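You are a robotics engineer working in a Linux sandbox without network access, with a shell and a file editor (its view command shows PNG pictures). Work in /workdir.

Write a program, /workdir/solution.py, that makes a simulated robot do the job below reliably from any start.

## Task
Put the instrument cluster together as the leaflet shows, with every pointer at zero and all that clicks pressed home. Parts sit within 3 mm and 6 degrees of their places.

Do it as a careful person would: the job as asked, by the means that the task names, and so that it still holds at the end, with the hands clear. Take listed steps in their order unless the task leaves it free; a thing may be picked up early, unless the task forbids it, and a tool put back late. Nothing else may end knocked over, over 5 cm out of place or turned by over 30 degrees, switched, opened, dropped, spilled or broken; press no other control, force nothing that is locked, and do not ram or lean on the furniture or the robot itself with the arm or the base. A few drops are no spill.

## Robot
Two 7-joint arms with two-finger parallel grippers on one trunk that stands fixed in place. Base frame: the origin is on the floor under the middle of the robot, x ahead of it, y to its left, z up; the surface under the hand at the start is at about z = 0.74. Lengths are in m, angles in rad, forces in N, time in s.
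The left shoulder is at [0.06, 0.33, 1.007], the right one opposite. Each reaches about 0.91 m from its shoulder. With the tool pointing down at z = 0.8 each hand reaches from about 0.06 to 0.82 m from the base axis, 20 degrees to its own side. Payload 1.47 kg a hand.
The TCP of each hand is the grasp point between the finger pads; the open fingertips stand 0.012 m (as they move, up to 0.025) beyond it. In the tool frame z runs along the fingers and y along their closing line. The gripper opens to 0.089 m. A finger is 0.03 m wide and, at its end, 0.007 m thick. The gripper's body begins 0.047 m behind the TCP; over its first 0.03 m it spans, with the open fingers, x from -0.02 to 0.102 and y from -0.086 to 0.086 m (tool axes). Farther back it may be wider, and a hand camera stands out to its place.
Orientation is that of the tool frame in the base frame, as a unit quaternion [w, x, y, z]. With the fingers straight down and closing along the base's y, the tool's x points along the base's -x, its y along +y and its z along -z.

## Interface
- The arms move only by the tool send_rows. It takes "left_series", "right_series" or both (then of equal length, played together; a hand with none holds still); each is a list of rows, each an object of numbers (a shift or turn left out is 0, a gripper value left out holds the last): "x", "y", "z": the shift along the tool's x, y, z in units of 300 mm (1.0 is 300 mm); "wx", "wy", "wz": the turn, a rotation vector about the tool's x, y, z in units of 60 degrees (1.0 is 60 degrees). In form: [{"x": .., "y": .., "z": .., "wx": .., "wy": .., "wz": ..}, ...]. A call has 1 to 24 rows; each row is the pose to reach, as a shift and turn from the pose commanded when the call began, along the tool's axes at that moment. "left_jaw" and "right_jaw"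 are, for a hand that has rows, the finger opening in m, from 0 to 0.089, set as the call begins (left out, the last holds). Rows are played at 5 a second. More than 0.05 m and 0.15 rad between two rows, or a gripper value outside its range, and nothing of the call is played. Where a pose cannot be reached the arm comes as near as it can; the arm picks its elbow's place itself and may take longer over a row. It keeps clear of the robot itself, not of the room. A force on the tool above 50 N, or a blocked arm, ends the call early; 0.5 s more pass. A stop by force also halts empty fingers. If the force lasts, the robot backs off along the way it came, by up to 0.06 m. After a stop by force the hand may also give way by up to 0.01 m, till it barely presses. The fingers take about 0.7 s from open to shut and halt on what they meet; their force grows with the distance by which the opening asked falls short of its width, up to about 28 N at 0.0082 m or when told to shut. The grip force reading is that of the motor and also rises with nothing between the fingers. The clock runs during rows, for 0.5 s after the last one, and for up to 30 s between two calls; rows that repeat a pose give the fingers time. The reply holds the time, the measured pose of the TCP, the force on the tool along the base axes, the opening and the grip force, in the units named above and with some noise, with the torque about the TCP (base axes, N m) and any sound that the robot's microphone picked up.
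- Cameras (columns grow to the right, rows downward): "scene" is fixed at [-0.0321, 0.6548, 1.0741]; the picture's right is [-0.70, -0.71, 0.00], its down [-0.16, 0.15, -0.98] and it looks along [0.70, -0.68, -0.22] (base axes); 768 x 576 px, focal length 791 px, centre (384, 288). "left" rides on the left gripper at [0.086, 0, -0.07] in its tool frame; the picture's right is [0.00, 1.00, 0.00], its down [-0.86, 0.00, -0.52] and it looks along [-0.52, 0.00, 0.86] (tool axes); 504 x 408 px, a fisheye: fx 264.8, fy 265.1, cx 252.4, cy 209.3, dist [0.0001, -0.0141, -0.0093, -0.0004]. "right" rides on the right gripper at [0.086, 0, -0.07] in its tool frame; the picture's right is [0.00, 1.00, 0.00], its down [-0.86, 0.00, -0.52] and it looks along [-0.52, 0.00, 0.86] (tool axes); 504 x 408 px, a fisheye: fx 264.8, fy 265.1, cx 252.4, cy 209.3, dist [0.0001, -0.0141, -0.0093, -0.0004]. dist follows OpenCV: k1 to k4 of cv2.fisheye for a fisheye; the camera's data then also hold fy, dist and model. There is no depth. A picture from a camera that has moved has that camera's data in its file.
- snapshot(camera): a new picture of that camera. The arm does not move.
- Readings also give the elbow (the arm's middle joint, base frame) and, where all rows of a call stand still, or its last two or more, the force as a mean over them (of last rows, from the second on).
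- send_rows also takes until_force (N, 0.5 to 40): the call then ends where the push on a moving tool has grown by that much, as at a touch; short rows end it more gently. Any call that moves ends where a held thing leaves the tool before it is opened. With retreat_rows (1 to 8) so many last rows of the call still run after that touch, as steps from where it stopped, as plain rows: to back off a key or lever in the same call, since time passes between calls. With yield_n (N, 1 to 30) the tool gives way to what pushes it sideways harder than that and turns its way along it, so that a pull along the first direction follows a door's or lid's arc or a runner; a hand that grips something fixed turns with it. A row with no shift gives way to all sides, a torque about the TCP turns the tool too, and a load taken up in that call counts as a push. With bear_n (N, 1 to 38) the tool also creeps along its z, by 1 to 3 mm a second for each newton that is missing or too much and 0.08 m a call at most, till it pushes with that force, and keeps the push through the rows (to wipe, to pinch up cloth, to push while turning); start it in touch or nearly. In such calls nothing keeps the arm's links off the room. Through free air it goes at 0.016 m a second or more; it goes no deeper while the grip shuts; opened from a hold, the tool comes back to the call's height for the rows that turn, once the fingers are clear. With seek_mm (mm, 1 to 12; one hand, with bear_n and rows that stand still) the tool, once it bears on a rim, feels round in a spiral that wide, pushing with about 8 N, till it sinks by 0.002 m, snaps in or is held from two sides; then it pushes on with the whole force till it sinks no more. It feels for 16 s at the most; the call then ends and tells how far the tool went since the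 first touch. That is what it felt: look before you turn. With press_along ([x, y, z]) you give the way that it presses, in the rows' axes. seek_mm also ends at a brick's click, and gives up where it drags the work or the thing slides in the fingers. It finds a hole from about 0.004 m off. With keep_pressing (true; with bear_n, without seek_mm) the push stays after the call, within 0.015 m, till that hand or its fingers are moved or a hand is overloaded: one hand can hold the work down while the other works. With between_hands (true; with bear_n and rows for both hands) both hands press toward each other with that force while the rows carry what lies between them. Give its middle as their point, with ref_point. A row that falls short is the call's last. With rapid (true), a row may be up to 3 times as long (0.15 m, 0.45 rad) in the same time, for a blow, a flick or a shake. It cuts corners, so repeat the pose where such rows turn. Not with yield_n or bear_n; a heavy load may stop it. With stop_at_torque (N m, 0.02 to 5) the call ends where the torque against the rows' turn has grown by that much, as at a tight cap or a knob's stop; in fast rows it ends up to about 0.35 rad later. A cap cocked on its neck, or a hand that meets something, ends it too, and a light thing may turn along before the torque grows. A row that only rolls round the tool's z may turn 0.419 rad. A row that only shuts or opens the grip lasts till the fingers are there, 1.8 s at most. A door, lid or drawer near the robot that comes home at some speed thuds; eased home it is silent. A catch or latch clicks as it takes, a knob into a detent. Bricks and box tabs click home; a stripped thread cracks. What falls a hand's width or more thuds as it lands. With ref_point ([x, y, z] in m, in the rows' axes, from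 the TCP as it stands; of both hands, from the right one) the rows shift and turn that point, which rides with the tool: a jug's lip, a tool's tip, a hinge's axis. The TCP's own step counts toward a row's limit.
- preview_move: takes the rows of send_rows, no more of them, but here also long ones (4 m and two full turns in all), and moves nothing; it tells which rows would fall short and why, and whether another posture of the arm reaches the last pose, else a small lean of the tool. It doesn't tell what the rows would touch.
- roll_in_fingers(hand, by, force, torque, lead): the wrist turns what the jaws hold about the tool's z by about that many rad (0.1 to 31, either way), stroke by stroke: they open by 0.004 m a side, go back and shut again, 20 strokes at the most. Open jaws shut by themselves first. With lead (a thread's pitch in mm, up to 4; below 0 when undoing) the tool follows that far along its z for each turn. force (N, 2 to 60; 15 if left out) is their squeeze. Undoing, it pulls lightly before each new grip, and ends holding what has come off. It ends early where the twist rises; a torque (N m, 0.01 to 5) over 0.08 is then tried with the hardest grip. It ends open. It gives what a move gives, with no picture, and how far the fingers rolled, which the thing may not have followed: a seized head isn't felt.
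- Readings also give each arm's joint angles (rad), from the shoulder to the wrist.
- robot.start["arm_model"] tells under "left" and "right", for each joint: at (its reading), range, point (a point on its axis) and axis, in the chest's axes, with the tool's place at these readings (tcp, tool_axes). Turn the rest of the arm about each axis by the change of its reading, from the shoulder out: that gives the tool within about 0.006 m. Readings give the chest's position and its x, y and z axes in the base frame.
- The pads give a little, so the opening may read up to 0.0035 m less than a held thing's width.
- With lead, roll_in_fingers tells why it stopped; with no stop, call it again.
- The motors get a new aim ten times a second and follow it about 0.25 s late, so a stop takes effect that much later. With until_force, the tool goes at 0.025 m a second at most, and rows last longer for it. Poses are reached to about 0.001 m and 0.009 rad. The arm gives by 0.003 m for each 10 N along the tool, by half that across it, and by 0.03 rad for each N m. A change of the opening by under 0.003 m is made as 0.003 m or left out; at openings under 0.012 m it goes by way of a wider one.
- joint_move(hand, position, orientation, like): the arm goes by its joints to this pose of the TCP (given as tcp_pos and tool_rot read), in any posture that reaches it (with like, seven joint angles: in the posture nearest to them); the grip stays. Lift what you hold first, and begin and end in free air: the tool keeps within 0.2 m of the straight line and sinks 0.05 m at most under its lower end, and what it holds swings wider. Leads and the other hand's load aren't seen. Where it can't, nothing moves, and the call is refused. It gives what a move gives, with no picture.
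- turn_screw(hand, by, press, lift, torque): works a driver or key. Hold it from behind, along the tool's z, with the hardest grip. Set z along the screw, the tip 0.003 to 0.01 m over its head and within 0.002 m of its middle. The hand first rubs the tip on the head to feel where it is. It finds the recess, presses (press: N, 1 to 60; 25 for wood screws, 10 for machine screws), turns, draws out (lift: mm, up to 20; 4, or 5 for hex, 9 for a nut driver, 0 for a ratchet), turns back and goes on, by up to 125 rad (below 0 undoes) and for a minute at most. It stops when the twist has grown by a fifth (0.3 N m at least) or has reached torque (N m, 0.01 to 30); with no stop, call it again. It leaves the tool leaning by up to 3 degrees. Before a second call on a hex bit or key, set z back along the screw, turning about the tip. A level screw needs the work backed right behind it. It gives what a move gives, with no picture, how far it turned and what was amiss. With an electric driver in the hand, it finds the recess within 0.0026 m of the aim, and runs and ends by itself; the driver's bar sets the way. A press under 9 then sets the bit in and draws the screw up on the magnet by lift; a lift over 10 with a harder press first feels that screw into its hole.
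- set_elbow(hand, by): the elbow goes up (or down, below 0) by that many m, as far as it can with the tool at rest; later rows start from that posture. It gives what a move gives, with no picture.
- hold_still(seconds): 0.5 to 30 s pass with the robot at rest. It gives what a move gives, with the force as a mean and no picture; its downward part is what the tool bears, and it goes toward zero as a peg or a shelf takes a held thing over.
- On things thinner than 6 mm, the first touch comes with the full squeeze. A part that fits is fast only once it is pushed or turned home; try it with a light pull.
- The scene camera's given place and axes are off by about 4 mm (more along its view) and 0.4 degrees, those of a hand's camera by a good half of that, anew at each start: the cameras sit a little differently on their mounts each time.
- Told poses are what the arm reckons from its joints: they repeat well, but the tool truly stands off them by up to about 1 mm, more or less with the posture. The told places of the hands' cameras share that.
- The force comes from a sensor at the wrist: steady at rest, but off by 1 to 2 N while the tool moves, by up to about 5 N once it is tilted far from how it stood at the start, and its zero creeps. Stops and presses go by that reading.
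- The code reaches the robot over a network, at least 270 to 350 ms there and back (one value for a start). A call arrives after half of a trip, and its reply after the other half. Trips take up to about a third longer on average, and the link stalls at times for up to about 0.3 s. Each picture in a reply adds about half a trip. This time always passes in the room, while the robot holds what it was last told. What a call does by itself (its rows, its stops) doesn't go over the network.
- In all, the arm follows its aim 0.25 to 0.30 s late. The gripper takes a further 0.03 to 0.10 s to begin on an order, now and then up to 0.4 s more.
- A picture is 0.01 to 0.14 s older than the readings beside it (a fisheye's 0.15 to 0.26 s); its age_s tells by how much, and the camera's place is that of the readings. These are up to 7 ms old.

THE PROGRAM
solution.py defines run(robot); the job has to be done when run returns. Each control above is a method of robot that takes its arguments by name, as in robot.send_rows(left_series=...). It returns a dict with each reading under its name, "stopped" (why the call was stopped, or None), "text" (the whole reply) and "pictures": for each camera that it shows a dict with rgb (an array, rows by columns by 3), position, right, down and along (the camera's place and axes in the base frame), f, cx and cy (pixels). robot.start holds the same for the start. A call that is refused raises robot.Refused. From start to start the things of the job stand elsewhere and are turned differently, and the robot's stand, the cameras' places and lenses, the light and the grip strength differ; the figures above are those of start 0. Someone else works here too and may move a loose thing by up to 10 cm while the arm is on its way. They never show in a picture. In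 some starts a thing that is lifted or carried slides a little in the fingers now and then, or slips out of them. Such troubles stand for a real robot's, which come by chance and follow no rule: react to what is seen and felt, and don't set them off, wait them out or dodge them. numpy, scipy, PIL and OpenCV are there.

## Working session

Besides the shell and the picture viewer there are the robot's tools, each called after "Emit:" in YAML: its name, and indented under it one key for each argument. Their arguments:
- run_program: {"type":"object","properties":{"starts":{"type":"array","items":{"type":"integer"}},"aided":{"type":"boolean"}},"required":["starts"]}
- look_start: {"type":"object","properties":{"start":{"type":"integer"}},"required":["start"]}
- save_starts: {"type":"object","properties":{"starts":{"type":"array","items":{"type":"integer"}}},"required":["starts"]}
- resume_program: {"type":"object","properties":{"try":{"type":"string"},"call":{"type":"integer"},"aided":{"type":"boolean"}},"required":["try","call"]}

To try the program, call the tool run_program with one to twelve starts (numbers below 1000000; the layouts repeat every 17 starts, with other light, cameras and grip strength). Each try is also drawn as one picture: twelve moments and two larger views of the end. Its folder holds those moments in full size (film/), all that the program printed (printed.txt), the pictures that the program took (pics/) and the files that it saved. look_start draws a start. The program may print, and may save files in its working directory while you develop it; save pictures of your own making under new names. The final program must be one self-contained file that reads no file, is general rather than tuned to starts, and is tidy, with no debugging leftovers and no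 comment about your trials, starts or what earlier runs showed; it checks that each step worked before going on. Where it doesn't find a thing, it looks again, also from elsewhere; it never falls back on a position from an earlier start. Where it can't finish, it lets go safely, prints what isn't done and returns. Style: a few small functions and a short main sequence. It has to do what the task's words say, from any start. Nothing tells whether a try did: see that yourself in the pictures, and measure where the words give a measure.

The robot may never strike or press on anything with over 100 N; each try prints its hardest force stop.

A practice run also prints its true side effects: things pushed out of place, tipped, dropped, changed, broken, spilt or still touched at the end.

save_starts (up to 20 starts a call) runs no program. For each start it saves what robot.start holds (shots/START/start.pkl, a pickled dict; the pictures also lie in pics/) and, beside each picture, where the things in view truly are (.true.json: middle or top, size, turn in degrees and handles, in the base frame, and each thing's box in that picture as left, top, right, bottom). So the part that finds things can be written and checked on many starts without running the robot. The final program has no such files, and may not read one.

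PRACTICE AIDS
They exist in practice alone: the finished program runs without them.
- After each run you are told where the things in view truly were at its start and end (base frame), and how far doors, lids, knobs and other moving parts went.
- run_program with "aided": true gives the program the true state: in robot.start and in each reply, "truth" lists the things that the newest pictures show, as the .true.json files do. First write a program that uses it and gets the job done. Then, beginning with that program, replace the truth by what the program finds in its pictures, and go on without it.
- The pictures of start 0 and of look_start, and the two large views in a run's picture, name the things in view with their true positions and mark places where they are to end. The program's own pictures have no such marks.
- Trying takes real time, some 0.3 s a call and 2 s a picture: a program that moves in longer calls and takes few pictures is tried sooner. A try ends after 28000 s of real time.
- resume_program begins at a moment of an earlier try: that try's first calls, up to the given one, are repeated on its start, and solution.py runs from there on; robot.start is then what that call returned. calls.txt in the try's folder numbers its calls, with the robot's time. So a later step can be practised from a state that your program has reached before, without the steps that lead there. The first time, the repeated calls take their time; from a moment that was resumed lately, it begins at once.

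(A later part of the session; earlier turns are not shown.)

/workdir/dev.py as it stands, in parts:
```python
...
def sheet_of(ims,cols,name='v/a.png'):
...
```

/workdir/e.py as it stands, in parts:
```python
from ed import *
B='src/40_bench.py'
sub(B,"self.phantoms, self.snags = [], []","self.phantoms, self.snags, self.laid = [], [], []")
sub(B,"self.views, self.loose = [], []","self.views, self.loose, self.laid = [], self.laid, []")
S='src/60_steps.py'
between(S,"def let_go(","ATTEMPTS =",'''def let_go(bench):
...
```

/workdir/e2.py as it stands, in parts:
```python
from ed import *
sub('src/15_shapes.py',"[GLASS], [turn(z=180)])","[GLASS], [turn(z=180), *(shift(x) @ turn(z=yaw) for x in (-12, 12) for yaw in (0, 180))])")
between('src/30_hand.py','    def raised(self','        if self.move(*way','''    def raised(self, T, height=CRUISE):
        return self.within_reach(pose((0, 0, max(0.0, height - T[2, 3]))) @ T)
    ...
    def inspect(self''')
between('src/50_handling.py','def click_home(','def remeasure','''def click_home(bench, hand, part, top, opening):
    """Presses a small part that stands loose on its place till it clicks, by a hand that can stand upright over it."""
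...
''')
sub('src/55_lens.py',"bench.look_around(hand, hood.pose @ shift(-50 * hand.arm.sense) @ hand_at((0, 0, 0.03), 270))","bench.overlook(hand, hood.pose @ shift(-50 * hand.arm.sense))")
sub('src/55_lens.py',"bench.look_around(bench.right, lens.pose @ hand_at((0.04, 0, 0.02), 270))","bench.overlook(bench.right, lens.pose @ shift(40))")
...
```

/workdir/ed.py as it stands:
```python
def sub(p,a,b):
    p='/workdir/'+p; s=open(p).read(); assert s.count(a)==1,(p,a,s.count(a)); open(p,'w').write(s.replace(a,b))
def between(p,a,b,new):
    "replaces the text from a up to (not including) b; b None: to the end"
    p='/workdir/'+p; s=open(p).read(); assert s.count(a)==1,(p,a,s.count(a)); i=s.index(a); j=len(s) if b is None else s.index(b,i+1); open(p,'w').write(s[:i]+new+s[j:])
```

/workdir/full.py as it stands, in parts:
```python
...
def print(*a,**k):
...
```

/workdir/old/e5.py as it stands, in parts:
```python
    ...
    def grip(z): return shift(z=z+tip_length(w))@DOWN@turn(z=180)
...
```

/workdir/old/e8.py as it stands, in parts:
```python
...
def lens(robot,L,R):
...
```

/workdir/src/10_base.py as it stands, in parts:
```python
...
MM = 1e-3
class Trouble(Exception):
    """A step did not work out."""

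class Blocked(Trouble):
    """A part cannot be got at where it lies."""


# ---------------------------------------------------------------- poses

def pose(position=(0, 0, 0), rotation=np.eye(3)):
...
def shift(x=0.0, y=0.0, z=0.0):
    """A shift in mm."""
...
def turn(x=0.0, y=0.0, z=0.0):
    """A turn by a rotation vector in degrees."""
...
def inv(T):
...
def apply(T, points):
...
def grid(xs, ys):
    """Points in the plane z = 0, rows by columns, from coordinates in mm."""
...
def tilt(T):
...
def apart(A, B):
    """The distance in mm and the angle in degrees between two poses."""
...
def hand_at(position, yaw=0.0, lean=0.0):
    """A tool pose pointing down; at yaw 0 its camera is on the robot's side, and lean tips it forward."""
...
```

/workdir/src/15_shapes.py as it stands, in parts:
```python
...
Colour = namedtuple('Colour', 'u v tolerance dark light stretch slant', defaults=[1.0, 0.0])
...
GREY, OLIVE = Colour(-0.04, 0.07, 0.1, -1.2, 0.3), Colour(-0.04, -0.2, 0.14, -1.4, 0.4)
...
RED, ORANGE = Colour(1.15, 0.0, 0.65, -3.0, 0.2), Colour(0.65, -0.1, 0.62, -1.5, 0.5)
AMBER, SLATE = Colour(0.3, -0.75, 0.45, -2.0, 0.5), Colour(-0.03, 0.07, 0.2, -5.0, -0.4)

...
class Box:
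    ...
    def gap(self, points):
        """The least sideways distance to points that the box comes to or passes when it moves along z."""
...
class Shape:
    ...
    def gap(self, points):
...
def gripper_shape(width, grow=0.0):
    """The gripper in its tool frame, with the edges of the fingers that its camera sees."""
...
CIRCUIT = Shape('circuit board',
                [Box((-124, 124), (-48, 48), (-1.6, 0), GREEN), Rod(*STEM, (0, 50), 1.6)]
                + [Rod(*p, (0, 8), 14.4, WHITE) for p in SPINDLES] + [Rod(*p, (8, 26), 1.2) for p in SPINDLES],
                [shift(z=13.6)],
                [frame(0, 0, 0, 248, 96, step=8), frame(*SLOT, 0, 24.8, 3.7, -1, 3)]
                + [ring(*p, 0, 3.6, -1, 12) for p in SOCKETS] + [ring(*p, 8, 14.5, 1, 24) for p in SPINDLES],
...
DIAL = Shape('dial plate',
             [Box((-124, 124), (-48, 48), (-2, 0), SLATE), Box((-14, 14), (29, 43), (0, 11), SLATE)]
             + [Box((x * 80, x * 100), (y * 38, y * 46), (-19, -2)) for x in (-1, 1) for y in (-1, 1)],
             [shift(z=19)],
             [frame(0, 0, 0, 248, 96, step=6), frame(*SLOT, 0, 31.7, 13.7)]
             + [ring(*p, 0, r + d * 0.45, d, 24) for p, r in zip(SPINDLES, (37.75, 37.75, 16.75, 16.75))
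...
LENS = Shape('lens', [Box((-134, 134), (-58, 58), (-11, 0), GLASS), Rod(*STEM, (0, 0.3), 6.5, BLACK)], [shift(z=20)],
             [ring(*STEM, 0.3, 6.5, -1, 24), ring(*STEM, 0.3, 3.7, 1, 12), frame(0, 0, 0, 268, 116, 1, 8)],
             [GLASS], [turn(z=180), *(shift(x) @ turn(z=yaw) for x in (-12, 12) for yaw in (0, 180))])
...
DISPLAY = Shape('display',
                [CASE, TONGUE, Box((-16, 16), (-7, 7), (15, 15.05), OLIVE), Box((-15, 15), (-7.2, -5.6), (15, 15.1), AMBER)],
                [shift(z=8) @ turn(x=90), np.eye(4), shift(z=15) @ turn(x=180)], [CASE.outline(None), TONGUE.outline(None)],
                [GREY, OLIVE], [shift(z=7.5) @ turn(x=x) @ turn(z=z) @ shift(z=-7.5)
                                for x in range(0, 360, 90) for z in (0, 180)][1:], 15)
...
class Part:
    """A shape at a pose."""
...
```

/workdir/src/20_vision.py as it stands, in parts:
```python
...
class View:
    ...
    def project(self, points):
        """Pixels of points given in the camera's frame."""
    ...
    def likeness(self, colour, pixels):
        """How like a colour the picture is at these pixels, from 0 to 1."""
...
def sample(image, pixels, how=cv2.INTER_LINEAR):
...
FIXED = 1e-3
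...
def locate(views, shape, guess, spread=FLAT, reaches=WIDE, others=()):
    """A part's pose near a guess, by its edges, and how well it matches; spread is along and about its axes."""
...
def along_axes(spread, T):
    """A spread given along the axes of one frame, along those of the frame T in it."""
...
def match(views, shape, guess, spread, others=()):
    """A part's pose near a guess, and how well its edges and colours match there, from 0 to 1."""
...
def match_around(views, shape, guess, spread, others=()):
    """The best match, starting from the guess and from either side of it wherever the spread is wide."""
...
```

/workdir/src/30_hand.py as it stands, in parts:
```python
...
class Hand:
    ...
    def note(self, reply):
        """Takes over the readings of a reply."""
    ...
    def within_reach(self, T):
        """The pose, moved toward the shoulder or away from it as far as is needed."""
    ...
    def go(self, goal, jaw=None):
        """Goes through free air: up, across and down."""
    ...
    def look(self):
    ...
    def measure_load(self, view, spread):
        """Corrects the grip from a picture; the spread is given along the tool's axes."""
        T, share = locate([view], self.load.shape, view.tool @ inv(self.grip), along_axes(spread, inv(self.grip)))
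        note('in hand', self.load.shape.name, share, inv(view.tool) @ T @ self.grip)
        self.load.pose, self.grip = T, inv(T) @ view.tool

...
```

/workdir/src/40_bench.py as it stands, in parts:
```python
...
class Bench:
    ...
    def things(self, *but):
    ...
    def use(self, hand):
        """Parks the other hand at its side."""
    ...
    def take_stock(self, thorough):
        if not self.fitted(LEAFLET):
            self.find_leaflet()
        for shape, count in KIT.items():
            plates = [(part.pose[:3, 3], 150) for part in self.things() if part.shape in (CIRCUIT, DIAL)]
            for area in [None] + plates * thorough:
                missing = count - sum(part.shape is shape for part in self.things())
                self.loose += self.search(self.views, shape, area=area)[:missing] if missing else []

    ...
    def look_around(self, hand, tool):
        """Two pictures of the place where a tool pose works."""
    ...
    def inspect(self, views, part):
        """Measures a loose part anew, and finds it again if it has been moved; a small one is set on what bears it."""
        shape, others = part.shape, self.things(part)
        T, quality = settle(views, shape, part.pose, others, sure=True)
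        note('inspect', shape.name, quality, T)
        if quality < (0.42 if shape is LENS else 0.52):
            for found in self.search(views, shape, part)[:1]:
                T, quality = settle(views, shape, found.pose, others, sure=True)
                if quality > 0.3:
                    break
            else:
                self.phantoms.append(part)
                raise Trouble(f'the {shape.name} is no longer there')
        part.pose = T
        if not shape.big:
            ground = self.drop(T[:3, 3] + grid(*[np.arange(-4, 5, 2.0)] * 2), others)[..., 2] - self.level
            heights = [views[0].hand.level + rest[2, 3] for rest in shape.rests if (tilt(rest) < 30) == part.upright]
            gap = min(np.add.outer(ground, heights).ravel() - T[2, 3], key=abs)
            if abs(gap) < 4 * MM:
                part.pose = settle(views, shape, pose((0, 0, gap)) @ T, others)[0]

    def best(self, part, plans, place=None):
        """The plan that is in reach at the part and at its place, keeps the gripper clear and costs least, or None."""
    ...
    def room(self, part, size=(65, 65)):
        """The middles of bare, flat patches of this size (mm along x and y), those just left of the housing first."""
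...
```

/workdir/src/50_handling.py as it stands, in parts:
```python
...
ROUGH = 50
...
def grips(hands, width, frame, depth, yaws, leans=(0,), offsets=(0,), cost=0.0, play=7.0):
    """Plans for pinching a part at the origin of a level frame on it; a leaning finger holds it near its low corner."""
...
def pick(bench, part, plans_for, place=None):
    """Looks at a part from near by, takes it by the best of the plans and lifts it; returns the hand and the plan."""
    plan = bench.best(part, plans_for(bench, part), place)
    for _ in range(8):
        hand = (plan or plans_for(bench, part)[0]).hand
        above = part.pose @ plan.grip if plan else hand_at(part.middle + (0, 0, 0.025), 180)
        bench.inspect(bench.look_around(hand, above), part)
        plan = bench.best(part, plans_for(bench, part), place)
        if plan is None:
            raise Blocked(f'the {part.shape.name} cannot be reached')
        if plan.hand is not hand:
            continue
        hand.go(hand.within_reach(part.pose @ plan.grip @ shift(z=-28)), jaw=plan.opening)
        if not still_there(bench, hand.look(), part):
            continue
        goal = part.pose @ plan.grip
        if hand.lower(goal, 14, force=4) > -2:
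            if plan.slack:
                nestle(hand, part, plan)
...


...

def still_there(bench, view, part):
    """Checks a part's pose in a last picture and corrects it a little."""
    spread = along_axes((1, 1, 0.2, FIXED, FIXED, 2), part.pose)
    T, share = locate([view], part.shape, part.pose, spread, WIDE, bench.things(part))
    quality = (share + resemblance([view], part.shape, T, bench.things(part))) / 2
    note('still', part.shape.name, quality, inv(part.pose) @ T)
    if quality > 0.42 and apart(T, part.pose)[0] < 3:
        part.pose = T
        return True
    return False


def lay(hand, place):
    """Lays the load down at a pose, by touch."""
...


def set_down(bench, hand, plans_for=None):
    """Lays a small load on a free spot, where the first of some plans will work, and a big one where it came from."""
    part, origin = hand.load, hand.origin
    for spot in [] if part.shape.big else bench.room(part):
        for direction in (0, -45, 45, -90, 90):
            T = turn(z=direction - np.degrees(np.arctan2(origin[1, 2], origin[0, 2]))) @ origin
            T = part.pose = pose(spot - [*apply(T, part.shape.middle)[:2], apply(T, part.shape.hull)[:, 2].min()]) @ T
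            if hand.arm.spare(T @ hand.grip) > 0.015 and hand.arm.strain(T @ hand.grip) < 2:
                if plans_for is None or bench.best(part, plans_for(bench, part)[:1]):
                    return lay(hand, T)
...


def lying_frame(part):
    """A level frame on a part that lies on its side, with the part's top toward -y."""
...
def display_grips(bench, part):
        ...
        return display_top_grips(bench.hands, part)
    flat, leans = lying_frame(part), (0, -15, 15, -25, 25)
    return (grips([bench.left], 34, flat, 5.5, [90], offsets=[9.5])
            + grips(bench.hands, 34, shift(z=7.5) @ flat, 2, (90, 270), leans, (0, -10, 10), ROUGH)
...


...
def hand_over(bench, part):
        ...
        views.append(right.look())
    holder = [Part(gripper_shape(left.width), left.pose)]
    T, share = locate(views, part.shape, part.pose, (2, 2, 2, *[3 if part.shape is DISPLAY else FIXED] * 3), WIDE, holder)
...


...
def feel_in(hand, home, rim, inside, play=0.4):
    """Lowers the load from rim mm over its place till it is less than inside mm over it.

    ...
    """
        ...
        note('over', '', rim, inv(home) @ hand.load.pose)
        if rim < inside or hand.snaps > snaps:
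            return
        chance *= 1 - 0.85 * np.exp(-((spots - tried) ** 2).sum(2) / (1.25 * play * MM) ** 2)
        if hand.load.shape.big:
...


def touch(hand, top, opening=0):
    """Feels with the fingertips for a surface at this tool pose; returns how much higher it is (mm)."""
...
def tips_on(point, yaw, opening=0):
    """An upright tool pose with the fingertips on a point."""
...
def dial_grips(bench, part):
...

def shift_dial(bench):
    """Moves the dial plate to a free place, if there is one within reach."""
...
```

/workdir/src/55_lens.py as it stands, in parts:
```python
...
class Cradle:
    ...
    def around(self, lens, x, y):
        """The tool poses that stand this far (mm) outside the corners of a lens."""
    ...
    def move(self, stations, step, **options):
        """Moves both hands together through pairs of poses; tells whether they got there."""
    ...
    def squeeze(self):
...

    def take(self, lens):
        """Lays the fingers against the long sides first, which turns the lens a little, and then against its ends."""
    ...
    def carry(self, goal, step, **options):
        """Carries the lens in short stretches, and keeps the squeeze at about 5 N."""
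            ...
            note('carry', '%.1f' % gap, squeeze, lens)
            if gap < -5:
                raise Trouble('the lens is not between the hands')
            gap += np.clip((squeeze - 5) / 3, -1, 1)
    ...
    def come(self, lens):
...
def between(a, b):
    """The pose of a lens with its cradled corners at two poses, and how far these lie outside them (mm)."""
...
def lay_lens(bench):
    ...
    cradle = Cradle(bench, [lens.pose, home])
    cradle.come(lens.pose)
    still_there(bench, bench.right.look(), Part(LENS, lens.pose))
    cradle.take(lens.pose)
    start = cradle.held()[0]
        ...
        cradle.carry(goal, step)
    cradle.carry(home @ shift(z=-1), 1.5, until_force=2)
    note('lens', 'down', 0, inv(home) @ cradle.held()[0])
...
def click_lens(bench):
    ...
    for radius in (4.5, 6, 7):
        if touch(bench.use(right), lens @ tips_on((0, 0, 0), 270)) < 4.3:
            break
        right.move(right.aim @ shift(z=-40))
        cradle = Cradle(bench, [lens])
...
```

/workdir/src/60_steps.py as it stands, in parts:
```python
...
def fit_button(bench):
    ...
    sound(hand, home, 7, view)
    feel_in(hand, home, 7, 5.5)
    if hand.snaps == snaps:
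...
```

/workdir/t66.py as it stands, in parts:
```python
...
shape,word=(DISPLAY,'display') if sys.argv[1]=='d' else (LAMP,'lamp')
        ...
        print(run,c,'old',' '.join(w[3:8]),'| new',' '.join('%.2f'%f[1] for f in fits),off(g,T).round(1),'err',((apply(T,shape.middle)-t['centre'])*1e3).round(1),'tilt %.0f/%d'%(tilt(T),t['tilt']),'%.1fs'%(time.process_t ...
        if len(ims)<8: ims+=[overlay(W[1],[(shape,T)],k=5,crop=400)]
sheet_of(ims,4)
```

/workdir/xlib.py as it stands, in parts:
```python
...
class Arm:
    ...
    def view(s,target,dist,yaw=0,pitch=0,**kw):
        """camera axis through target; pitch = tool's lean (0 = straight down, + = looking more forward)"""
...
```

View /workdir/v/a.png

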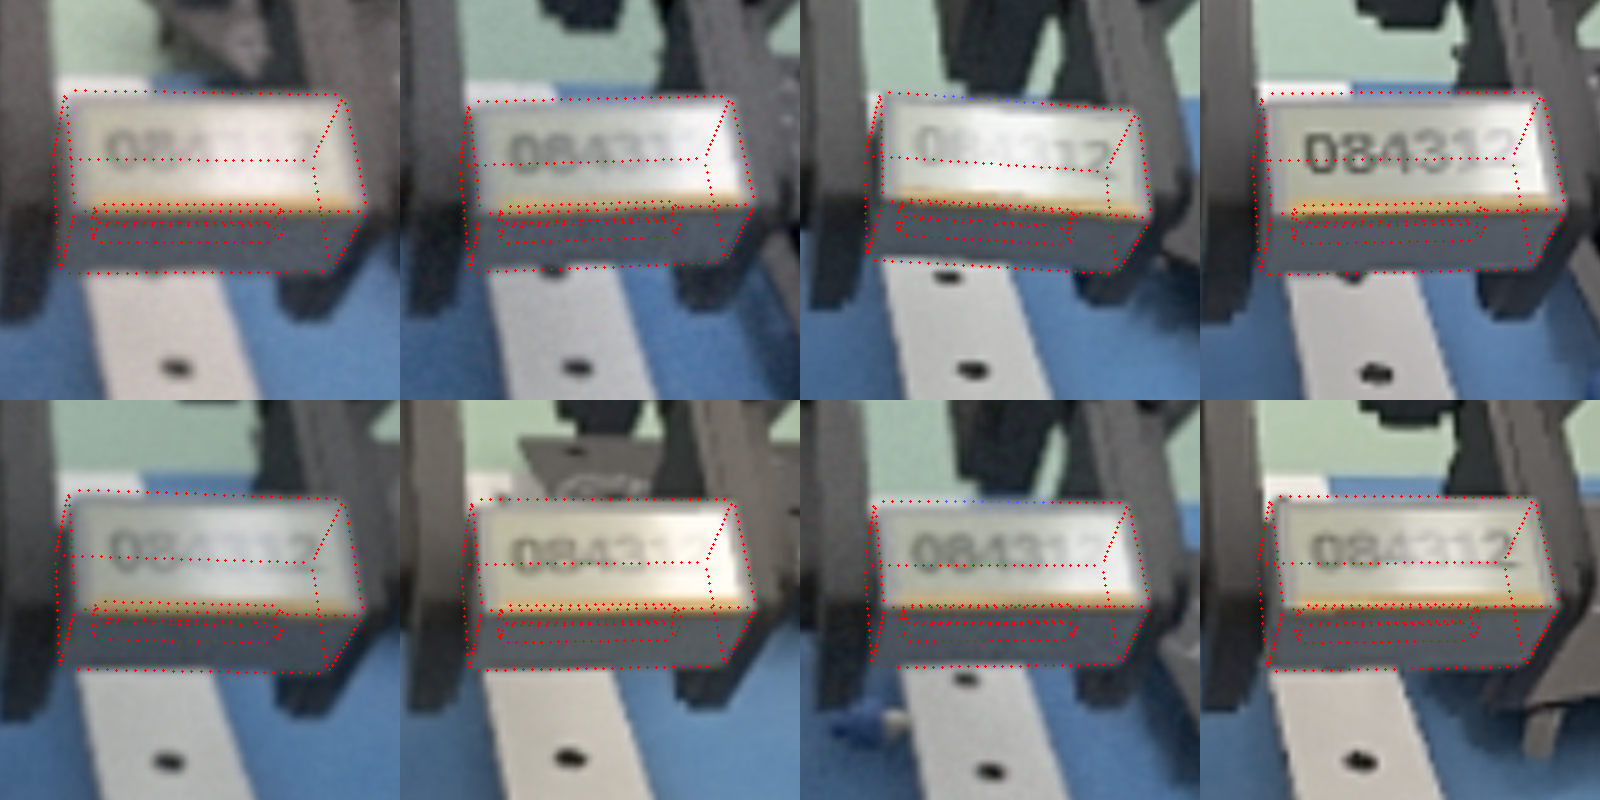

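```bash
cd /workdir; cat >> t66.py <<'E'
E
python3 - <<'E'
from ed import *
sub('t66.py',"        if len(ims)<8:","""        if shape is DISPLAY:
            T=T@turn(z=180*k); ys=np.arange(-9,-3.9,.5)
            for v in W:
                px=v.project(apply(inv(v.camera)@T@shift(z=15),grid(np.arange(-12,12.1,2),ys))); P.append(np.c_[sample(v.tint,px).mean(1)-v.hand.white,v.likeness(AMBER,px).mean(1)])
                px=v.project(apply(inv(v.camera)@T@shift(z=15),grid(np.arange(-12,12.1,2),np.array([-4.5,5.5])))); Q.append(np.r_[sample(v.tint,px).mean((0,1))-v.hand.white,v.likeness(OLIVE,px).mean()])
        if len(ims)<8:""")
sub('t66.py',"ims=[]\n","ims=[];P=[];Q=[]\n")
sub('t66.py',"sheet_of(ims,4)","sheet_of(ims,4)\nif P: print(np.c_[ys,np.median(P[::2],0),np.median(P[1::2],0)].round(2)); print(np.percentile(Q,[10,50,90],axis=0))")
E
OMP_NUM_THREADS=1 python3 t66.py d | tail -14;  OMP_NUM_THREADS=1 python3 t66.py l | cut -c1-140 | awk '{print}' | head -50
```

```text
[[-9.   -0.01 -0.04 -0.9   0.12 -0.   -0.04 -0.87  0.12]
 [-8.5   0.08 -0.21 -0.78  0.32  0.08 -0.19 -0.69  0.27]
 [-8.    0.14 -0.38 -0.56  0.63  0.13 -0.29 -0.41  0.42]
 [-7.5   0.17 -0.49 -0.38  0.85  0.14 -0.31 -0.17  0.47]
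 [-7.    0.16 -0.52 -0.29  0.87  0.12 -0.29 -0.06  0.41]
 [-6.5   0.13 -0.46 -0.25  0.74  0.09 -0.21  0.03  0.28]
 [-6.    0.09 -0.35 -0.25  0.49  0.04 -0.12  0.1   0.18]
 [-5.5   0.03 -0.25 -0.24  0.3   0.01 -0.06  0.16  0.11]
 [-5.   -0.02 -0.17 -0.23  0.18 -0.01 -0.02  0.18  0.09]
 [-4.5  -0.05 -0.13 -0.22  0.14 -0.02 -0.01  0.19  0.09]
 [-4.   -0.06 -0.12 -0.22  0.13 -0.03 -0.    0.18  0.08]]
[[-0.058 -0.109 -0.282  0.162]
 [-0.044 -0.031 -0.087  0.318]
 [-0.023  0.014  0.215  0.785]]
28:10 153 old 0.72 -0.3 1 -0.5 0 | new 0.73 [-0.4  1.3 -0.4  0.  -0.  -0. ] err [-0.1  0.4 -0.9] tilt 30/30 0.5s
28:10 223 old 0.65 -0.7 1 -1.5 0 | new 0.67 [-0.7  1.3 -1.4  0.  -0.  -0. ] err [-0.3  1.4 -1.5] tilt 30/30 0.5s
28:11 165 old 0.66 -0.7 -0.1 -0.8 0 | new 0.69 [-0.5  0.1 -0.8  0.  -0.  -0. ] err [ 0.1  1.1 -1.3] tilt 30/30 0.4s
28:11 215 old 0.66 -1 -0.3 -0.6 0 | new 0.66 [-0.3 -0.5 -0.3  0.  -0.  -0. ] err [ 0.2  1.4 -1.4] tilt 30/30 0.5s
28:12 186 old 0.67 1.5 1.1 0 0 | new 0.70 [ 1.1  1.2 -0.   0.  -0.  -0. ] err [ 1.  -0.  -0.3] tilt 30/30 0.4s
28:12 238 old 0.63 1.2 0.6 -0.7 0 | new 0.69 [ 0.9  0.7 -0.6  0.   0.  -0. ] err [ 1.2  0.5 -0.3] tilt 30/30 0.4s
28:13 184 old 0.75 1.3 0.1 0.4 0 | new 0.74 [ 1.1  0.4  0.4  0.   0.  -0. ] err [ 1.1 -0.9  0.7] tilt 30/30 0.5s
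28:13 253 old 0.71 0.8 1 -0.4 0 | new 0.73 [ 0.8  1.  -0.5  0.   0.  -0. ] err [ 0.5  0.6 -0.8] tilt 30/30 0.4s
28:14 176 old 0.64 -0.4 1.4 0 0 | new 0.70 [-0.3  1.6 -0.2  0.  -0.   0. ] err [-0.2  1.9 -0.8] tilt 30/30 0.5s
28:14 245 old 0.67 0.1 0.9 0.3 0 | new 0.71 [-0.2  1.1  0.2 -0.  -0.  -0. ] err [-0.5  0.7 -0.4] tilt 30/30 0.4s
28:15 202 old 0.72 0.2 -2 -1 0 | new 0.76 [ 0.4 -1.7 -1.3  0.   0.  -0. ] err [ 0.4 -0.1 -0.9] tilt 30/31 0.5s
28:15 254 old 0.72 0.2 -2.3 -0.8 0 | new 0.72 [ 0.9 -2.3 -0.7  0.   0.  -0. ] err [ 0.4 -0.3 -1.7] tilt 30/31 0.4s
28:16 182 old 0.74 0.4 -0.4 0.4 0 | new 0.74 [ 0.6  0.1  0.   0.  -0.  -0. ] err [ 0.4  1.8 -1.2] tilt 30/29 0.4s
28:16 232 old 0.73 0.3 0.8 -0.6 0 | new 0.69 [-0.1  0.9 -0.8  0.   0.  -0. ] err [-0.2  1.8 -1.4] tilt 30/30 0.4s
28:18 190 old 0.73 -0.4 -0.7 -1.3 0 | new 0.74 [-0.2 -0.5 -1.4 -0.   0.  -0. ] err [ 0.7  0.4 -1.4] tilt 30/30 0.5s
28:18 262 old 0.70 0.2 -0.7 -1 0 | new 0.73 [-0.2 -0.  -1.   0.  -0.  -0. ] err [ 0.6  0.1 -1. ] tilt 30/30 0.4s
28:19 183 old 0.75 0.1 1.2 -2.3 0 | new 0.79 [-0.1  0.8 -2.9  0.   0.  -0. ] err [ 0.6  3.2 -1.2] tilt 30/30 0.4s
28:19 252 old 0.74 -0.1 0.5 -0.8 0 | new 0.75 [ 0.1  0.4 -1.   0.  -0.   0. ] err [-0.   1.1 -0.7] tilt 30/30 0.5s
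28:23 212 old 0.77 0.7 2 -2.7 0 | new 0.76 [ 0.9  2.5 -2.9  0.   0.  -0. ] err [-0.4  2.6 -0.8] tilt 30/30 0.5s
28:23 262 old 0.67 -0.3 1.2 0.4 0 | new 0.71 [-0.5  1.8  0.5  0.  -0.  -0. ] err [-0.4  1.6 -1.4] tilt 30/30 0.5s
28:4 322 old 0.73 0.4 1.2 -2.3 0 | new 0.75 [ 0.5  1.4 -2.3  0.   0.  -0. ] err [-0.1  1.3 -2.9] tilt 30/30 0.5s
28:4 392 old 0.69 0.2 1.1 -2.7 0 | new 0.71 [ 0.3  1.  -3.   0.   0.  -0. ] err [-0.4  2.4 -2.8] tilt 30/30 0.5s
28:9 203 old 0.62 -0.1 0.5 -0.1 0 | new 0.66 [-0.1  0.4 -0.2  0.   0.  -0. ] err [ 0.9 -0.4 -1.1] tilt 30/30 0.4s
28:9 273 old 0.70 0.2 1.5 -0.8 0 | new 0.72 [ 0.   1.2 -1.2  0.  -0.   0. ] err [ 0.4  0.9 -0.7] tilt 30/30 0.5s
29:17 180 old 0.71 -0.5 0.8 -1.5 0 | new 0.73 [-0.2  1.3 -1.3  0.   0.  -0. ] err [ 0.2  1.7 -1.5] tilt 30/30 0.4s
29:17 251 old 0.71 -0.2 -0.3 -0.4 0 | new 0.72 [ 0.3  0.1 -0.2  0.  -0.  -0. ] err [ 0.   0.6 -0.4] tilt 30/30 0.5s
29:20 313 old 0.69 0.5 1.5 0.4 0 | new 0.72 [ 0.6  1.8  0.5  0.   0.  -0. ] err [ 0.1  1.1 -0.8] tilt 30/30 0.4s
29:20 367 old 0.77 0.8 0.9 0 0 | new 0.71 [ 0.7  1.2 -0.   0.   0.  -0. ] err [ 0.5  1.  -0.2] tilt 30/30 0.4s
29:22 163 old 0.61 0.2 0.5 -0.2 0 | new 0.68 [ 0.   0.8 -0.6  0.   0.  -0. ] err [-0.6  0.2 -0.9] tilt 30/30 0.5s
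29:22 242 old 0.65 -0.3 0.8 -0.8 0 | new 0.75 [-0.2  1.4 -1.   0.   0.  -0. ] err [ 0.4  1.  -1.5] tilt 30/30 0.4s
29:25 345 old 0.71 -0.6 -0.5 -3.2 0 | new 0.76 [-0.9 -0.1 -3.1  0.   0.  -0. ] err [ 0.4  0.4 -2.5] tilt 30/30 0.4s
29:25 395 old 0.72 -0.6 -1.6 -2.6 0 | new 0.73 [-0.4 -1.4 -2.7  0.  -0.  -0. ] err [-0.  -0.2 -2.9] tilt 30/31 0.4s
29:26 201 old 0.72 -0.3 -0.4 -0.3 0 | new 0.71 [-0.2 -0.3 -0.8  0.   0.  -0. ] err [ 0.4  0.8 -1.2] tilt 30/30 0.4s
29:26 271 old 0.66 -0.1 0 -0.6 0 | new 0.68 [-0.  -0.6 -0.7  0.   0.  -0. ] err [-0.5  1.  -0.8] tilt 30/30 0.5s
29:28 169 old 0.69 -0.6 1 -0.7 0 | new 0.73 [-0.9  1.6 -0.6  0.  -0.  -0. ] err [-0.1  1.2 -0.8] tilt 30/30 0.4s
29:28 243 old 0.67 -0.4 1.5 -2.1 0 | new 0.72 [-0.5  1.4 -2.6 -0.   0.  -0. ] err [-0.3  2.5 -1.6] tilt 30/30 0.4s
29:30 167 old 0.66 -0.1 1 -1.4 0 | new 0.68 [-0.2  1.1 -1.8  0.   0.  -0. ] err [-0.   0.7 -1.8] tilt 30/30 0.4s
29:30 237 old 0.66 0.3 1 -0.9 0 | new 0.70 [ 0.3  1.2 -0.9  0.   0.  -0. ] err [-0.   1.  -1.2] tilt 30/30 0.5s
29:31 167 old 0.65 -0.2 1.3 -1.6 0 | new 0.71 [-0.5  1.3 -1.8 -0.  -0.   0. ] err [-0.2  1.7 -1.2] tilt 30/30 0.4s
29:31 236 old 0.54 0 0 -0.9 0 | new 0.69 [-0.2  0.   0.  -0.   0.  -0. ] err [ 0.6 -0.3 -0.3] tilt 30/30 0.4s
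29:35 416 old 0.72 0.2 0.7 -1.2 0 | new 0.72 [ 0.4  0.8 -0.9 -0.   0.  -0. ] err [ 0.1  1.4 -0.6] tilt 30/30 0.5s
29:35 485 old 0.70 0.4 0.5 -0.1 0 | new 0.71 [0.6 0.6 0.1 0.  0.  0. ] err [ 0.1  0.9 -0.9] tilt 30/30 0.5s
29:36 182 old 0.61 -0.2 0.6 -0.7 0 | new 0.69 [-0.5  0.4 -1.2  0.  -0.  -0. ] err [ 0.3  0.5 -1.2] tilt 30/30 0.5s
29:36 283 old 0.62 -0.1 0.6 -1.6 0 | new 0.74 [-0.3  0.6 -2.1  0.  -0.  -0. ] err [ 0.2  1.3 -1.7] tilt 30/30 0.4s
29:40 171 old 0.74 0.9 1.2 -0.5 0 | new 0.76 [ 0.7  1.2 -0.9 -0.  -0.  -0. ] err [ 0.3  1.1 -0.7] tilt 30/30 0.5s
29:40 222 old 0.74 0.5 1.3 -0.4 0 | new 0.77 [ 0.6  1.9 -0.4  0.  -0.  -0. ] err [-0.2  1.1 -0.8] tilt 30/31 0.5s
```

```bash
cd /workdir; cat > e_.py <<'E'
from ed import *
S='src/15_shapes.py'; H='src/30_hand.py'; B='src/40_bench.py'; G='src/50_handling.py'; L='src/55_lens.py'; P='src/60_steps.py'
sub(S,"Colour(0.3, -0.75, 0.45, -2.0, 0.5)","Colour(0.18, -0.52, 0.28, -2.0, 0.5)")
sub(S,"(-7.2, -5.6), (15, 15.1)","(-7.8, -6.6), (15, 15.1)")
sub(H,"""        T, share = locate([view], self.load.shape, view.tool @ inv(self.grip), along_axes(spread, inv(self.grip)))
""","""        fit = locate if self.load.shape.big else match_around
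        T, share = fit([view], self.load.shape, view.tool @ inv(self.grip), along_axes(spread, inv(self.grip)))
""")
sub(B,"if part.shape in (CIRCUIT, DIAL)]","if part.shape in (CIRCUIT, DIAL, LENS)]")
sub(B,"""        if not shape.big:
            ground""","""        if not shape.big and np.abs(T[2, :3]).max() > 0.99:
            ground""")
sub(B,"if (tilt(rest) < 30) == part.upright]","if abs(rest[2, 2] - T[2, 2]) < 0.5]")
between(G,"    holder = [Part(gripper_shape(left.width)","    part.pose = T\n    right.move","""    spread, holder = (2, 2, 2, *[3 if part.shape is DISPLAY else FIXED] * 3), Part(gripper_shape(left.width), left.pose)
    T, quality = max((match_around(views, part.shape, part.pose @ flip, spread, [holder])
                      for flip in part.shape.flips[:2]), key=lambda fit: fit[1])
    note('hand-over', part.shape.name, quality, inv(part.pose) @ T)
    if quality < 0.5:
        right.move(right.aim @ shift(z=-40))
        raise Trouble(f'the {part.shape.name} has turned in the fingers')
    plan = min(plans, key=lambda plan: (T @ plan.grip)[1, 0])
""")
between(G,"def still_there(","def lay(",'''def still_there(bench, view, part):
    """Checks a part's pose in a last picture and corrects it a little."""
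    spread = along_axes((1, 1, 0.2, FIXED, FIXED, 2), part.pose)
    T, quality = match([view], part.shape, part.pose, spread, bench.things(part))
    note('still', part.shape.name, quality, inv(part.pose) @ T)
    if quality > 0.42 and apart(T, part.pose)[0] < 3:
        part.pose = T
        return True
    return False


''')
sub(L,"    still_there(bench, bench.right.look(), Part(LENS, lens.pose))\n","")
E
python3 e_.py; sed -n '/^def hand_over/,/^def take_upright/p' src/50_handling.py; OMP_NUM_THREADS=1 python3 t66.py d | cut -d'|' -f2 | cut -c1-16 | head -25 | tr '\n' ' '; cat t58.py; cat ed.py
```

```text
def hand_over(bench, part):
    """Passes a part from the left hand, which holds its foot, to the right one, which takes it from above."""
    left, right = bench.hands
    meeting = bench.fitted(HOUSING)[0].middle * (1, 1, 0) + (0.03, 0.165, bench.level + 0.1)
    left.go(hand_at(meeting, 90, -60) @ pose(-inv(left.grip)[:3, 3]))
    plans = display_top_grips([right], part) if part.shape is DISPLAY else grips([right], 11.5, shift(z=6), 4, (90, 270))
    plan, views = min(plans, key=lambda plan: (part.pose @ plan.grip)[1, 0]), []
    for side in (-35, 35):
        right.go(part.pose @ plan.grip @ shift(0, side, -42), jaw=plan.opening)
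        views.append(right.look())
    spread, holder = (2, 2, 2, *[3 if part.shape is DISPLAY else FIXED] * 3), Part(gripper_shape(left.width), left.pose)
    T, quality = max((match_around(views, part.shape, part.pose @ flip, spread, [holder])
                      for flip in part.shape.flips[:2]), key=lambda fit: fit[1])
    note('hand-over', part.shape.name, quality, inv(part.pose) @ T)
    if quality < 0.5:
        right.move(right.aim @ shift(z=-40))
        raise Trouble(f'the {part.shape.name} has turned in the fingers')
    plan = min(plans, key=lambda plan: (T @ plan.grip)[1, 0])
    part.pose = T
    right.move(T @ plan.grip @ shift(z=-24))
    if right.lower(T @ plan.grip, 8, force=3) < -3 or not right.take(part, plan.grip, plan.width):
        right.move(T @ plan.grip @ shift(z=-50))
        raise Trouble('the hands did not meet')
    right.origin = pose((*meeting[:2], bench.level + 4.5 * MM)) @ turn(z=heading(T))
    left.release(60, 9)
    return bench.use(right)


def take_upright(bench, shape, plans_for, place):
 new 0.61 0.52 [  new 0.65 0.55 [  new 0.58 0.68 [  new 0.64 0.54 [  new 0.70 0.60 [  new 0.66 0.57 [  new 0.57 0.66 [  new 0.69 0.59 [  new 0.53 0.62 [  new 0.73 0.62 [  new 0.66 0.56 [  new 0.69 0.58 [  new 0.55 0.64 [  new 0.55 0.64 [  new 0.67 0.58 [  new 0.67 0.58 [  new 0.54 0.48 [  new 0.49 0.57 [  new 0.60 0.51 [  new 0.68 0.58 [  new 0.67 0.57 [  new 0.59 0.68 [  new 0.49 0.48 [  new 0.64 0.55 [  new 0.61 0.52 [ from t17 import *
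for n in range(17):
    B,T,H=cached(n); L=[p for p in B.loose if p.shape is LENS][0].pose; tips=tip_length(24); s='%2d %s'%(n,show(L)[:4])
    for lean in (20,23,26,28,31):
        hold=turn(z=45) @ shift(12, 0, -4) @ turn(y=-lean) @ DOWN @ turn(z=180) @ shift(-15, 0, 0.9 - tips)
        s+=' %3.0f'%(1e3*min(B.left.arm.spare(shift(z=z)@L@CORNERS[0]@hold) for z in (0,55)))
    print(s)
def sub(p,a,b):
    p='/workdir/'+p; s=open(p).read(); assert s.count(a)==1,(p,a,s.count(a)); open(p,'w').write(s.replace(a,b))
def between(p,a,b,new):
    "replaces the text from a up to (not including) b; b None: to the end"
    p='/workdir/'+p; s=open(p).read(); assert s.count(a)==1,(p,a,s.count(a)); i=s.index(a); j=len(s) if b is None else s.index(b,i+1); open(p,'w').write(s[:i]+new+s[j:])
```

```bash
cd /workdir; grep -n -A32 '== lens' runs/029_start31/notes.txt | cut -c1-80 | head -40; grep -h ' top ' runs/02[89]*/notes.txt | awk '$6>818 && $6<826 {print $3}' | sort -n | tr '\n' ' '; echo; grep -h carry runs/02[89]*/notes.txt | awk '{print $3,$4}' | sort -k2 -n | awk '{printf "%s/%s ",$1,$2}' | cut -c1-700
```

```text
266:== lens (call 795, cpu 301)
267-803 remeasure hood 0.90 -0.2 1.1 0.8 0 0 0.3
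268-811 remeasure hood 1.00 0.4 -1.1 -1.2 0 0 -0.3
269-817 inspect lens 0.59 748.8 -374.1 766.1 -84.7 0
270-824 still lens 0.23 0 0 0 0 0 0
271-827 carry 7.5 -0.28 749.1 -374.3 766.2 -84.6 0
272-828 carry 6.3 0.81 749 -374.3 767.2 -84.5 0
273-829 carry 6.0 1.28 749.3 -374.5 767.2 -84.5 0
274-830 carry 4.2 -0.25 749.2 -374.5 781.1 -84.5 0
275-831 carry 3.6 -0.16 749.5 -374.1 822.2 -84.5 0
276-832 carry 2.7 -0.22 727.9 -325.7 822.6 -85.4 0
277-833 carry 1.5 -0.05 706.7 -276.6 822.2 -86.2 0
278-834 carry 0.4 -0.02 685.9 -227.3 822.2 -87 0
279-835 carry -0.4 -0.16 664.4 -178.8 822.2 -87.9 0
280-836 carry -1.7 -0.00 643.2 -128.9 821.6 -88.6 0
281-837 carry -2.5 0.01 622.2 -80.4 822.3 -89.6 0
282-838 carry -3.6 -0.13 601.4 -31.1 822.5 -90.3 0
283-839 carry -4.2 0.14 600.9 -30.6 814.7 -90.2 0
284-840 carry -5.2 -0.08 601 -31.9 811.2 -90.5 0
285-840 !! lens: the lens is not between the hands
286:== lens (call 846, cpu 303)
287-876 found lens 0.63 749.1 -374.4 765.9 -84.5 0
288-876 found button 0.80 555.3 329.3 760.3 0 0
289-880 remeasure hood 1.00 -0.9 1.3 1.3 0 0 0.2
290-888 remeasure hood 1.00 0.7 -1.1 -1.1 0 0 -0.2
291-894 inspect lens 0.59 748.7 -374.3 765.7 -84.6 0
292-901 still lens 0.23 0 0 0 0 0 0
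293-904 carry 8.3 -0.24 748.2 -374.3 766.4 -83.8 0
294-905 carry 7.2 0.36 748.4 -373.9 766.8 -83.7 0
295-906 carry 6.4 1.30 747.8 -374.3 766.7 -83.6 0
296-907 carry 5.3 0.00 748.1 -374.1 781.3 -83.7 0
297-908 carry 4.4 0.02 747.9 -374.6 822.4 -83.5 0
298-909 carry 3.4 0.06 726.7 -325.6 821.9 -84.4 0
299-910 carry 2.3 0.07 706.2 -276.4 822.2 -85.4 0
300-911 carry 1.3 -0.22 685.3 -227 821.6 -86.4 0
301-912 carry 0.4 -0.02 664.4 -178.2 822.4 -87.2 0
302-913 carry -0.5 0.04 643.5 -128.9 822.3 -88.3 0
303-914 carry -1.5 -0.09 622.4 -79.7 822.3 -89.4 0
304-915 carry -2.5 0.07 601.9 -31 821.7 -90.5 0
305-916 carry -3.6 0.01 601.6 -30.9 815.3 -90.2 0
-5.67 -5.67 -5.47 -5.27 -5.27 -4.97 -4.87 -4.67 -4.57 1.16 1.56 1.86 1.91 1.91 2.05 2.17 2.21 2.21 2.22 2.23 2.29 2.39 2.41 2.54 2.63 
7.5/-0.28 4.2/-0.25 8.3/-0.24 1.3/-0.22 2.7/-0.22 -0.4/-0.16 3.6/-0.16 -3.6/-0.13 -1.5/-0.09 -5.2/-0.08 1.5/-0.05 0.4/-0.02 0.4/-0.02 -1.7/-0.00 5.3/0.00 -2.5/0.01 -3.6/0.01 4.4/0.02 -0.5/0.04 -0.6/0.06 3.4/0.06 -2.5/0.07 2.3/0.07 -0.2/0.11 -4.2/0.14 -4.9/0.23 0.2/0.24 -0.2/0.31 -0.1/0.33 0.6/0.33 7.2/0.36 -0.3/0.43 -0.0/0.44 0.1/0.67 -0.2/0.70 6.3/0.81 -0.1/0.86 0.1/0.95 0.1/0.98 -0.1/1.13 0.6/1.16 -0.3/1.24 6.0/1.28 6.4/1.30 -0.2/1.40 0.3/1.59 0.2/1.95 -0.1/2.01 -0.8/2.04 -0.4/2.18 -0.3/2.24 -0.4/2.31 -0.0/2.44 -0.4/2.48 0.1/2.49 -0.1/2.73 -0.2/2.76 0.5/2.76 -0.5/2.85 -0.3/2.95 -0.3/2.97 0.5/3.25 0.0/3.34 -0.0/3.41 -0.4/3.41 -0.5/3.41 -0.4/3.46 0.0/3.46 -0.4/3.47 -0.3/3.48 -0.9/3.66 -0.7/3
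```

```bash
cd /workdir; cat > e_.py <<'E'
from ed import *
A='src/10_base.py'; S='src/15_shapes.py'; H='src/30_hand.py'; B='src/40_bench.py'; G='src/50_handling.py'; L='src/55_lens.py'; P='src/60_steps.py'
sub(A,'''class Blocked(Trouble):
    """A part cannot be got at where it lies."""


''','')
sub(G,"if quality < 0.5:","if quality < 0.48:")
between(G,"    plan = bench.best(part, plans_for(bench, part), place)\n    for _ in range(8):","        goal = part.pose @ plan.grip\n","""    plan, unseen = bench.best(part, plans_for(bench, part), place), np.eye(4)
    for attempt in range(8):
        hand = (plan or plans_for(bench, part)[0]).hand
        above = part.pose @ plan.grip if plan else hand_at(part.middle + (0, 0, 0.025), 180)
        bench.inspect(bench.look_around(hand, above), part)
        plan = bench.best(part, plans_for(bench, part), place)
        if attempt < 2 and (plan is None or plan.cost > ROUGH + 15) and not part.shape.big and shift_dial(bench, part):
            continue
        if plan is None:
            raise Trouble(f'the {part.shape.name} cannot be reached')
        if plan.hand is not hand:
            continue
        hand.go(hand.within_reach(part.pose @ plan.grip @ shift(z=-28)), jaw=plan.opening)
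        if not still_there(bench, hand.look(), part) and apart(part.pose, unseen)[0] > 3:
            unseen = part.pose
            continue
""")
between(G,"def shift_dial(",None,'''def shift_dial(bench, hemmed=None):
    """Moves the loose dial plate to a free place, off a part that it hems in or may hide; tells whether it did."""
    for dial in [part for part in bench.loose if part.shape is DIAL]:
        def near(T):
            return DIAL.gap(apply(inv(T), [(hemmed or dial).middle])) < 30
        places = [pose(spot) @ turn(z=yaw + more) @ DIAL.rests[0] for yaw, size in ((90, (115, 265)), (0, (265, 115)))
                  for spot in bench.room(dial, size)[::4] for more in (0, 180)] if near(dial.pose) else []
        for place in places:
            if not near(place) and bench.best(dial, dial_grips(bench, dial), place):
                lay(pick(bench, dial, dial_grips, place)[0], place)
                return True
    return False
''')
sub(G,"""        if rim < inside or hand.snaps > snaps:
            return
""","""        if rim < -1.5 and hand.snaps == snaps and not hand.load.shape.big:
            break
        if rim < inside or hand.snaps > snaps:
            return
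""")
sub(P,"feel_in(hand, home, 7, 5.5)","feel_in(hand, home, 7, 6)")
# face down display
sub(G,"""    flat, leans = lying_frame(part), (0, -15, 15, -25, 25)
""","""    if tilt(part.pose) > 135:
        return grips(bench.hands, 34, shift(z=6) @ turn(x=180), 4.5, (90, 270), offsets=[-10], cost=ROUGH)
    flat, leans = lying_frame(part), (0, -15, 15, -25, 25)
""")
sub(G,"""    part, origin = hand.load, hand.origin
""","""    part, origin = hand.load, hand.origin
    if tilt(origin) > 135:
        # Face down, it is tipped far enough to fall on its side.
        axis = hand.grip[:3, 1] * np.array([1, 0, 0])
        origin = origin @ turn(*90 * axis)
        hand.grip = pose(part.shape.middle) @ turn(*-35 * axis) @ pose(-part.shape.middle) @ hand.grip
""")
# lens
sub(L,"            if gap < -5:\n","            if abs(gap) > 3.5:\n")
sub(L,'''    def take(self, lens):''','''    def feel_height(self, lens):
        """Stretched out so far, the left hand feels for the kit board beside the lens to make sure of its height."""
        left, beside = self.hands[0], self.around(lens @ shift(25, -32), 0, 0)[0]
        clearance = apply(beside, gripper_shape(24).hull)[:, 2].min() - (lens[2, 3] - 20 * MM)
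        error = touch(left, pose((0, 0, -clearance)) @ beside, 24) * -beside[2, 2]
        left.move(left.aim @ shift(z=-45))
        if abs(error) < 6:
            self.holds[0] = shift(z=error) @ self.holds[0]

    def take(self, lens):''')
sub(L,"    cradle.come(lens.pose)\n","    cradle.feel_height(lens.pose)\n    cradle.come(lens.pose)\n")
sub(L,"    cradle.carry(home @ shift(z=-1), 1.5","    if cradle.squeeze() < 1.5:\n        raise Trouble('the lens slipped')\n    cradle.carry(home @ shift(z=-1), 1.5")
sub(L,"""        if touch(bench.use(right), lens @ tips_on((0, 0, 0), 270)) < 4.3:
            break
""","""        height = touch(bench.use(right), lens @ tips_on((0, 0, 0), 270))
        if height < -3:
            raise Trouble('the lens is not on the hood')
        if height < 4.3:
            break
""")
E
python3 e_.py; cat t17.py; cat t55.py; sed -n '/^def lay_lens/,/^def click_lens/p' src/55_lens.py
```

```text
"""offline survey of all layouts -> v/benchN.pkl"""
from dev import *
import dev,time,types
def offline(n):
    V,hands,T,H=ready(n); start=pickle.load(open('shots/%d/start.pkl'%n,'rb'))
    B=Bench(types.SimpleNamespace(start=start)); h=Part(HOUSING,hands['right'].housing); B.fixed=[h,Part(BOARD,h.pose)]; B.level=h.pose[2,3]-.03
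    B.views=[v for v in V if v.call<=(18 if v.side=='left' else 5)]
    return B,T,H
NAMES={s.name:s for s in [*KIT,LEAFLET]}
def cached(n):
    B,T,H=offline(n)
    for name,P in pickle.load(open('v/bench%d.pkl'%n,'rb')): (B.fixed if name=='leaflet' else B.loose).append(Part(NAMES[name],P))
    return B,T,H
WORD={CIRCUIT:'circuit',DIAL:'dial pl',HOOD:'hood',LENS:'lens',LAMP:'lamp',LONG:'long',SHORT:'short',BUTTON:'button',DISPLAY:'display'}
if __name__=='__main__':
  for n in eval(sys.argv[1]):
    B,T,H=offline(n); got=[]; dev.note=lambda w,name,m,P: got.append((name,m,P)); t0=time.process_time()
    B.take_stock(False); s='%d (%.0fs)'%(n,time.process_time()-t0)
    for shape,word in WORD.items():
        s+=' '+shape.name[:3]+':'; tr=named(T,word); ok=0
        for name,m,P in got:
            if name==shape.name:
                mid=Part(shape,P).middle; d=[np.linalg.norm(mid-t['centre'])*1e3 for t in tr]
                if min(d,default=99)<(9 if shape in(LONG,SHORT) else 3.5): s+=' %d'%(100*m); ok+=1
                else: s+=' X%d/%.0f'%(100*m,min(min(d,default=99),99))
        if ok<KIT[shape]: s+=' MISS'
    print(s,flush=True); pickle.dump([(p.shape.name,p.pose) for p in B.loose+B.fitted(LEAFLET)],open('v/bench%d.pkl'%n,'wb'))
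from t17 import *
for n in eval(sys.argv[1]):
    B,T,H=cached(n); B.loose=[p for p in B.loose if p.shape not in (CIRCUIT,DISPLAY)]; got=[]; G=shift_dial.__globals__
    G['pick']=lambda *a:(None,None); G['lay']=lambda h,T: got.append(T); t0=time.process_time(); shift_dial(B)
    print(n,show(H),show([p for p in B.loose if p.shape is DIAL][0].pose),'->',got and show(got[0]),'%.0fs'%(time.process_time()-t0),flush=True)
def lay_lens(bench):
    lens, home = find(bench, LENS), lens_place(bench)
    bench.inspect(bench.overlook(bench.right, lens.pose @ shift(40)), lens)
    cradle = Cradle(bench, [lens.pose, home])
    cradle.feel_height(lens.pose)
    cradle.come(lens.pose)
    cradle.take(lens.pose)
    start = cradle.held()[0]
    for goal, step in ((shift(z=15) @ start, 3), (pose((0, 0, (home - start)[2, 3] + 25 * MM)) @ start, 8),
                       (home @ shift(z=25), 12), (home @ shift(z=18), 3), (home @ shift(z=14), 2)):
        cradle.carry(goal, step)
    if cradle.squeeze() < 1.5:
        raise Trouble('the lens slipped')
    cradle.carry(home @ shift(z=-1), 1.5, until_force=2)
    note('lens', 'down', 0, inv(home) @ cradle.held()[0])
    if (cradle.held()[0] - home)[2, 3] > 4.5 * MM:
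        cradle.shake(home @ shift(z=8), 4)
    cradle.leave()
    lens.pose = home
    bench.fix(lens)


def click_lens(bench):
```

```bash
cd /workdir; python3 - <<'E'
from ed import *
sub('src/50_handling.py','''    if tilt(origin) > 135:
        # Face down, it is tipped far enough to fall on its side.
''','''    if part.shape is DISPLAY and abs(origin[2, 2]) > 0.7:
        # It is tipped far enough to fall on its side.
''')
E
export OMP_NUM_THREADS=1; python3 t17.py 'range(0,17,2)' > v/o1.txt 2>&1 & python3 t17.py 'range(1,17,2)' > v/o2.txt 2>&1; wait; cat v/o1.txt v/o2.txt | sort -n | cut -c1-190
```

```text
Still running in the background as job /tmp/bash_jobs.1000/c894487dd5da (pid 10379).
```

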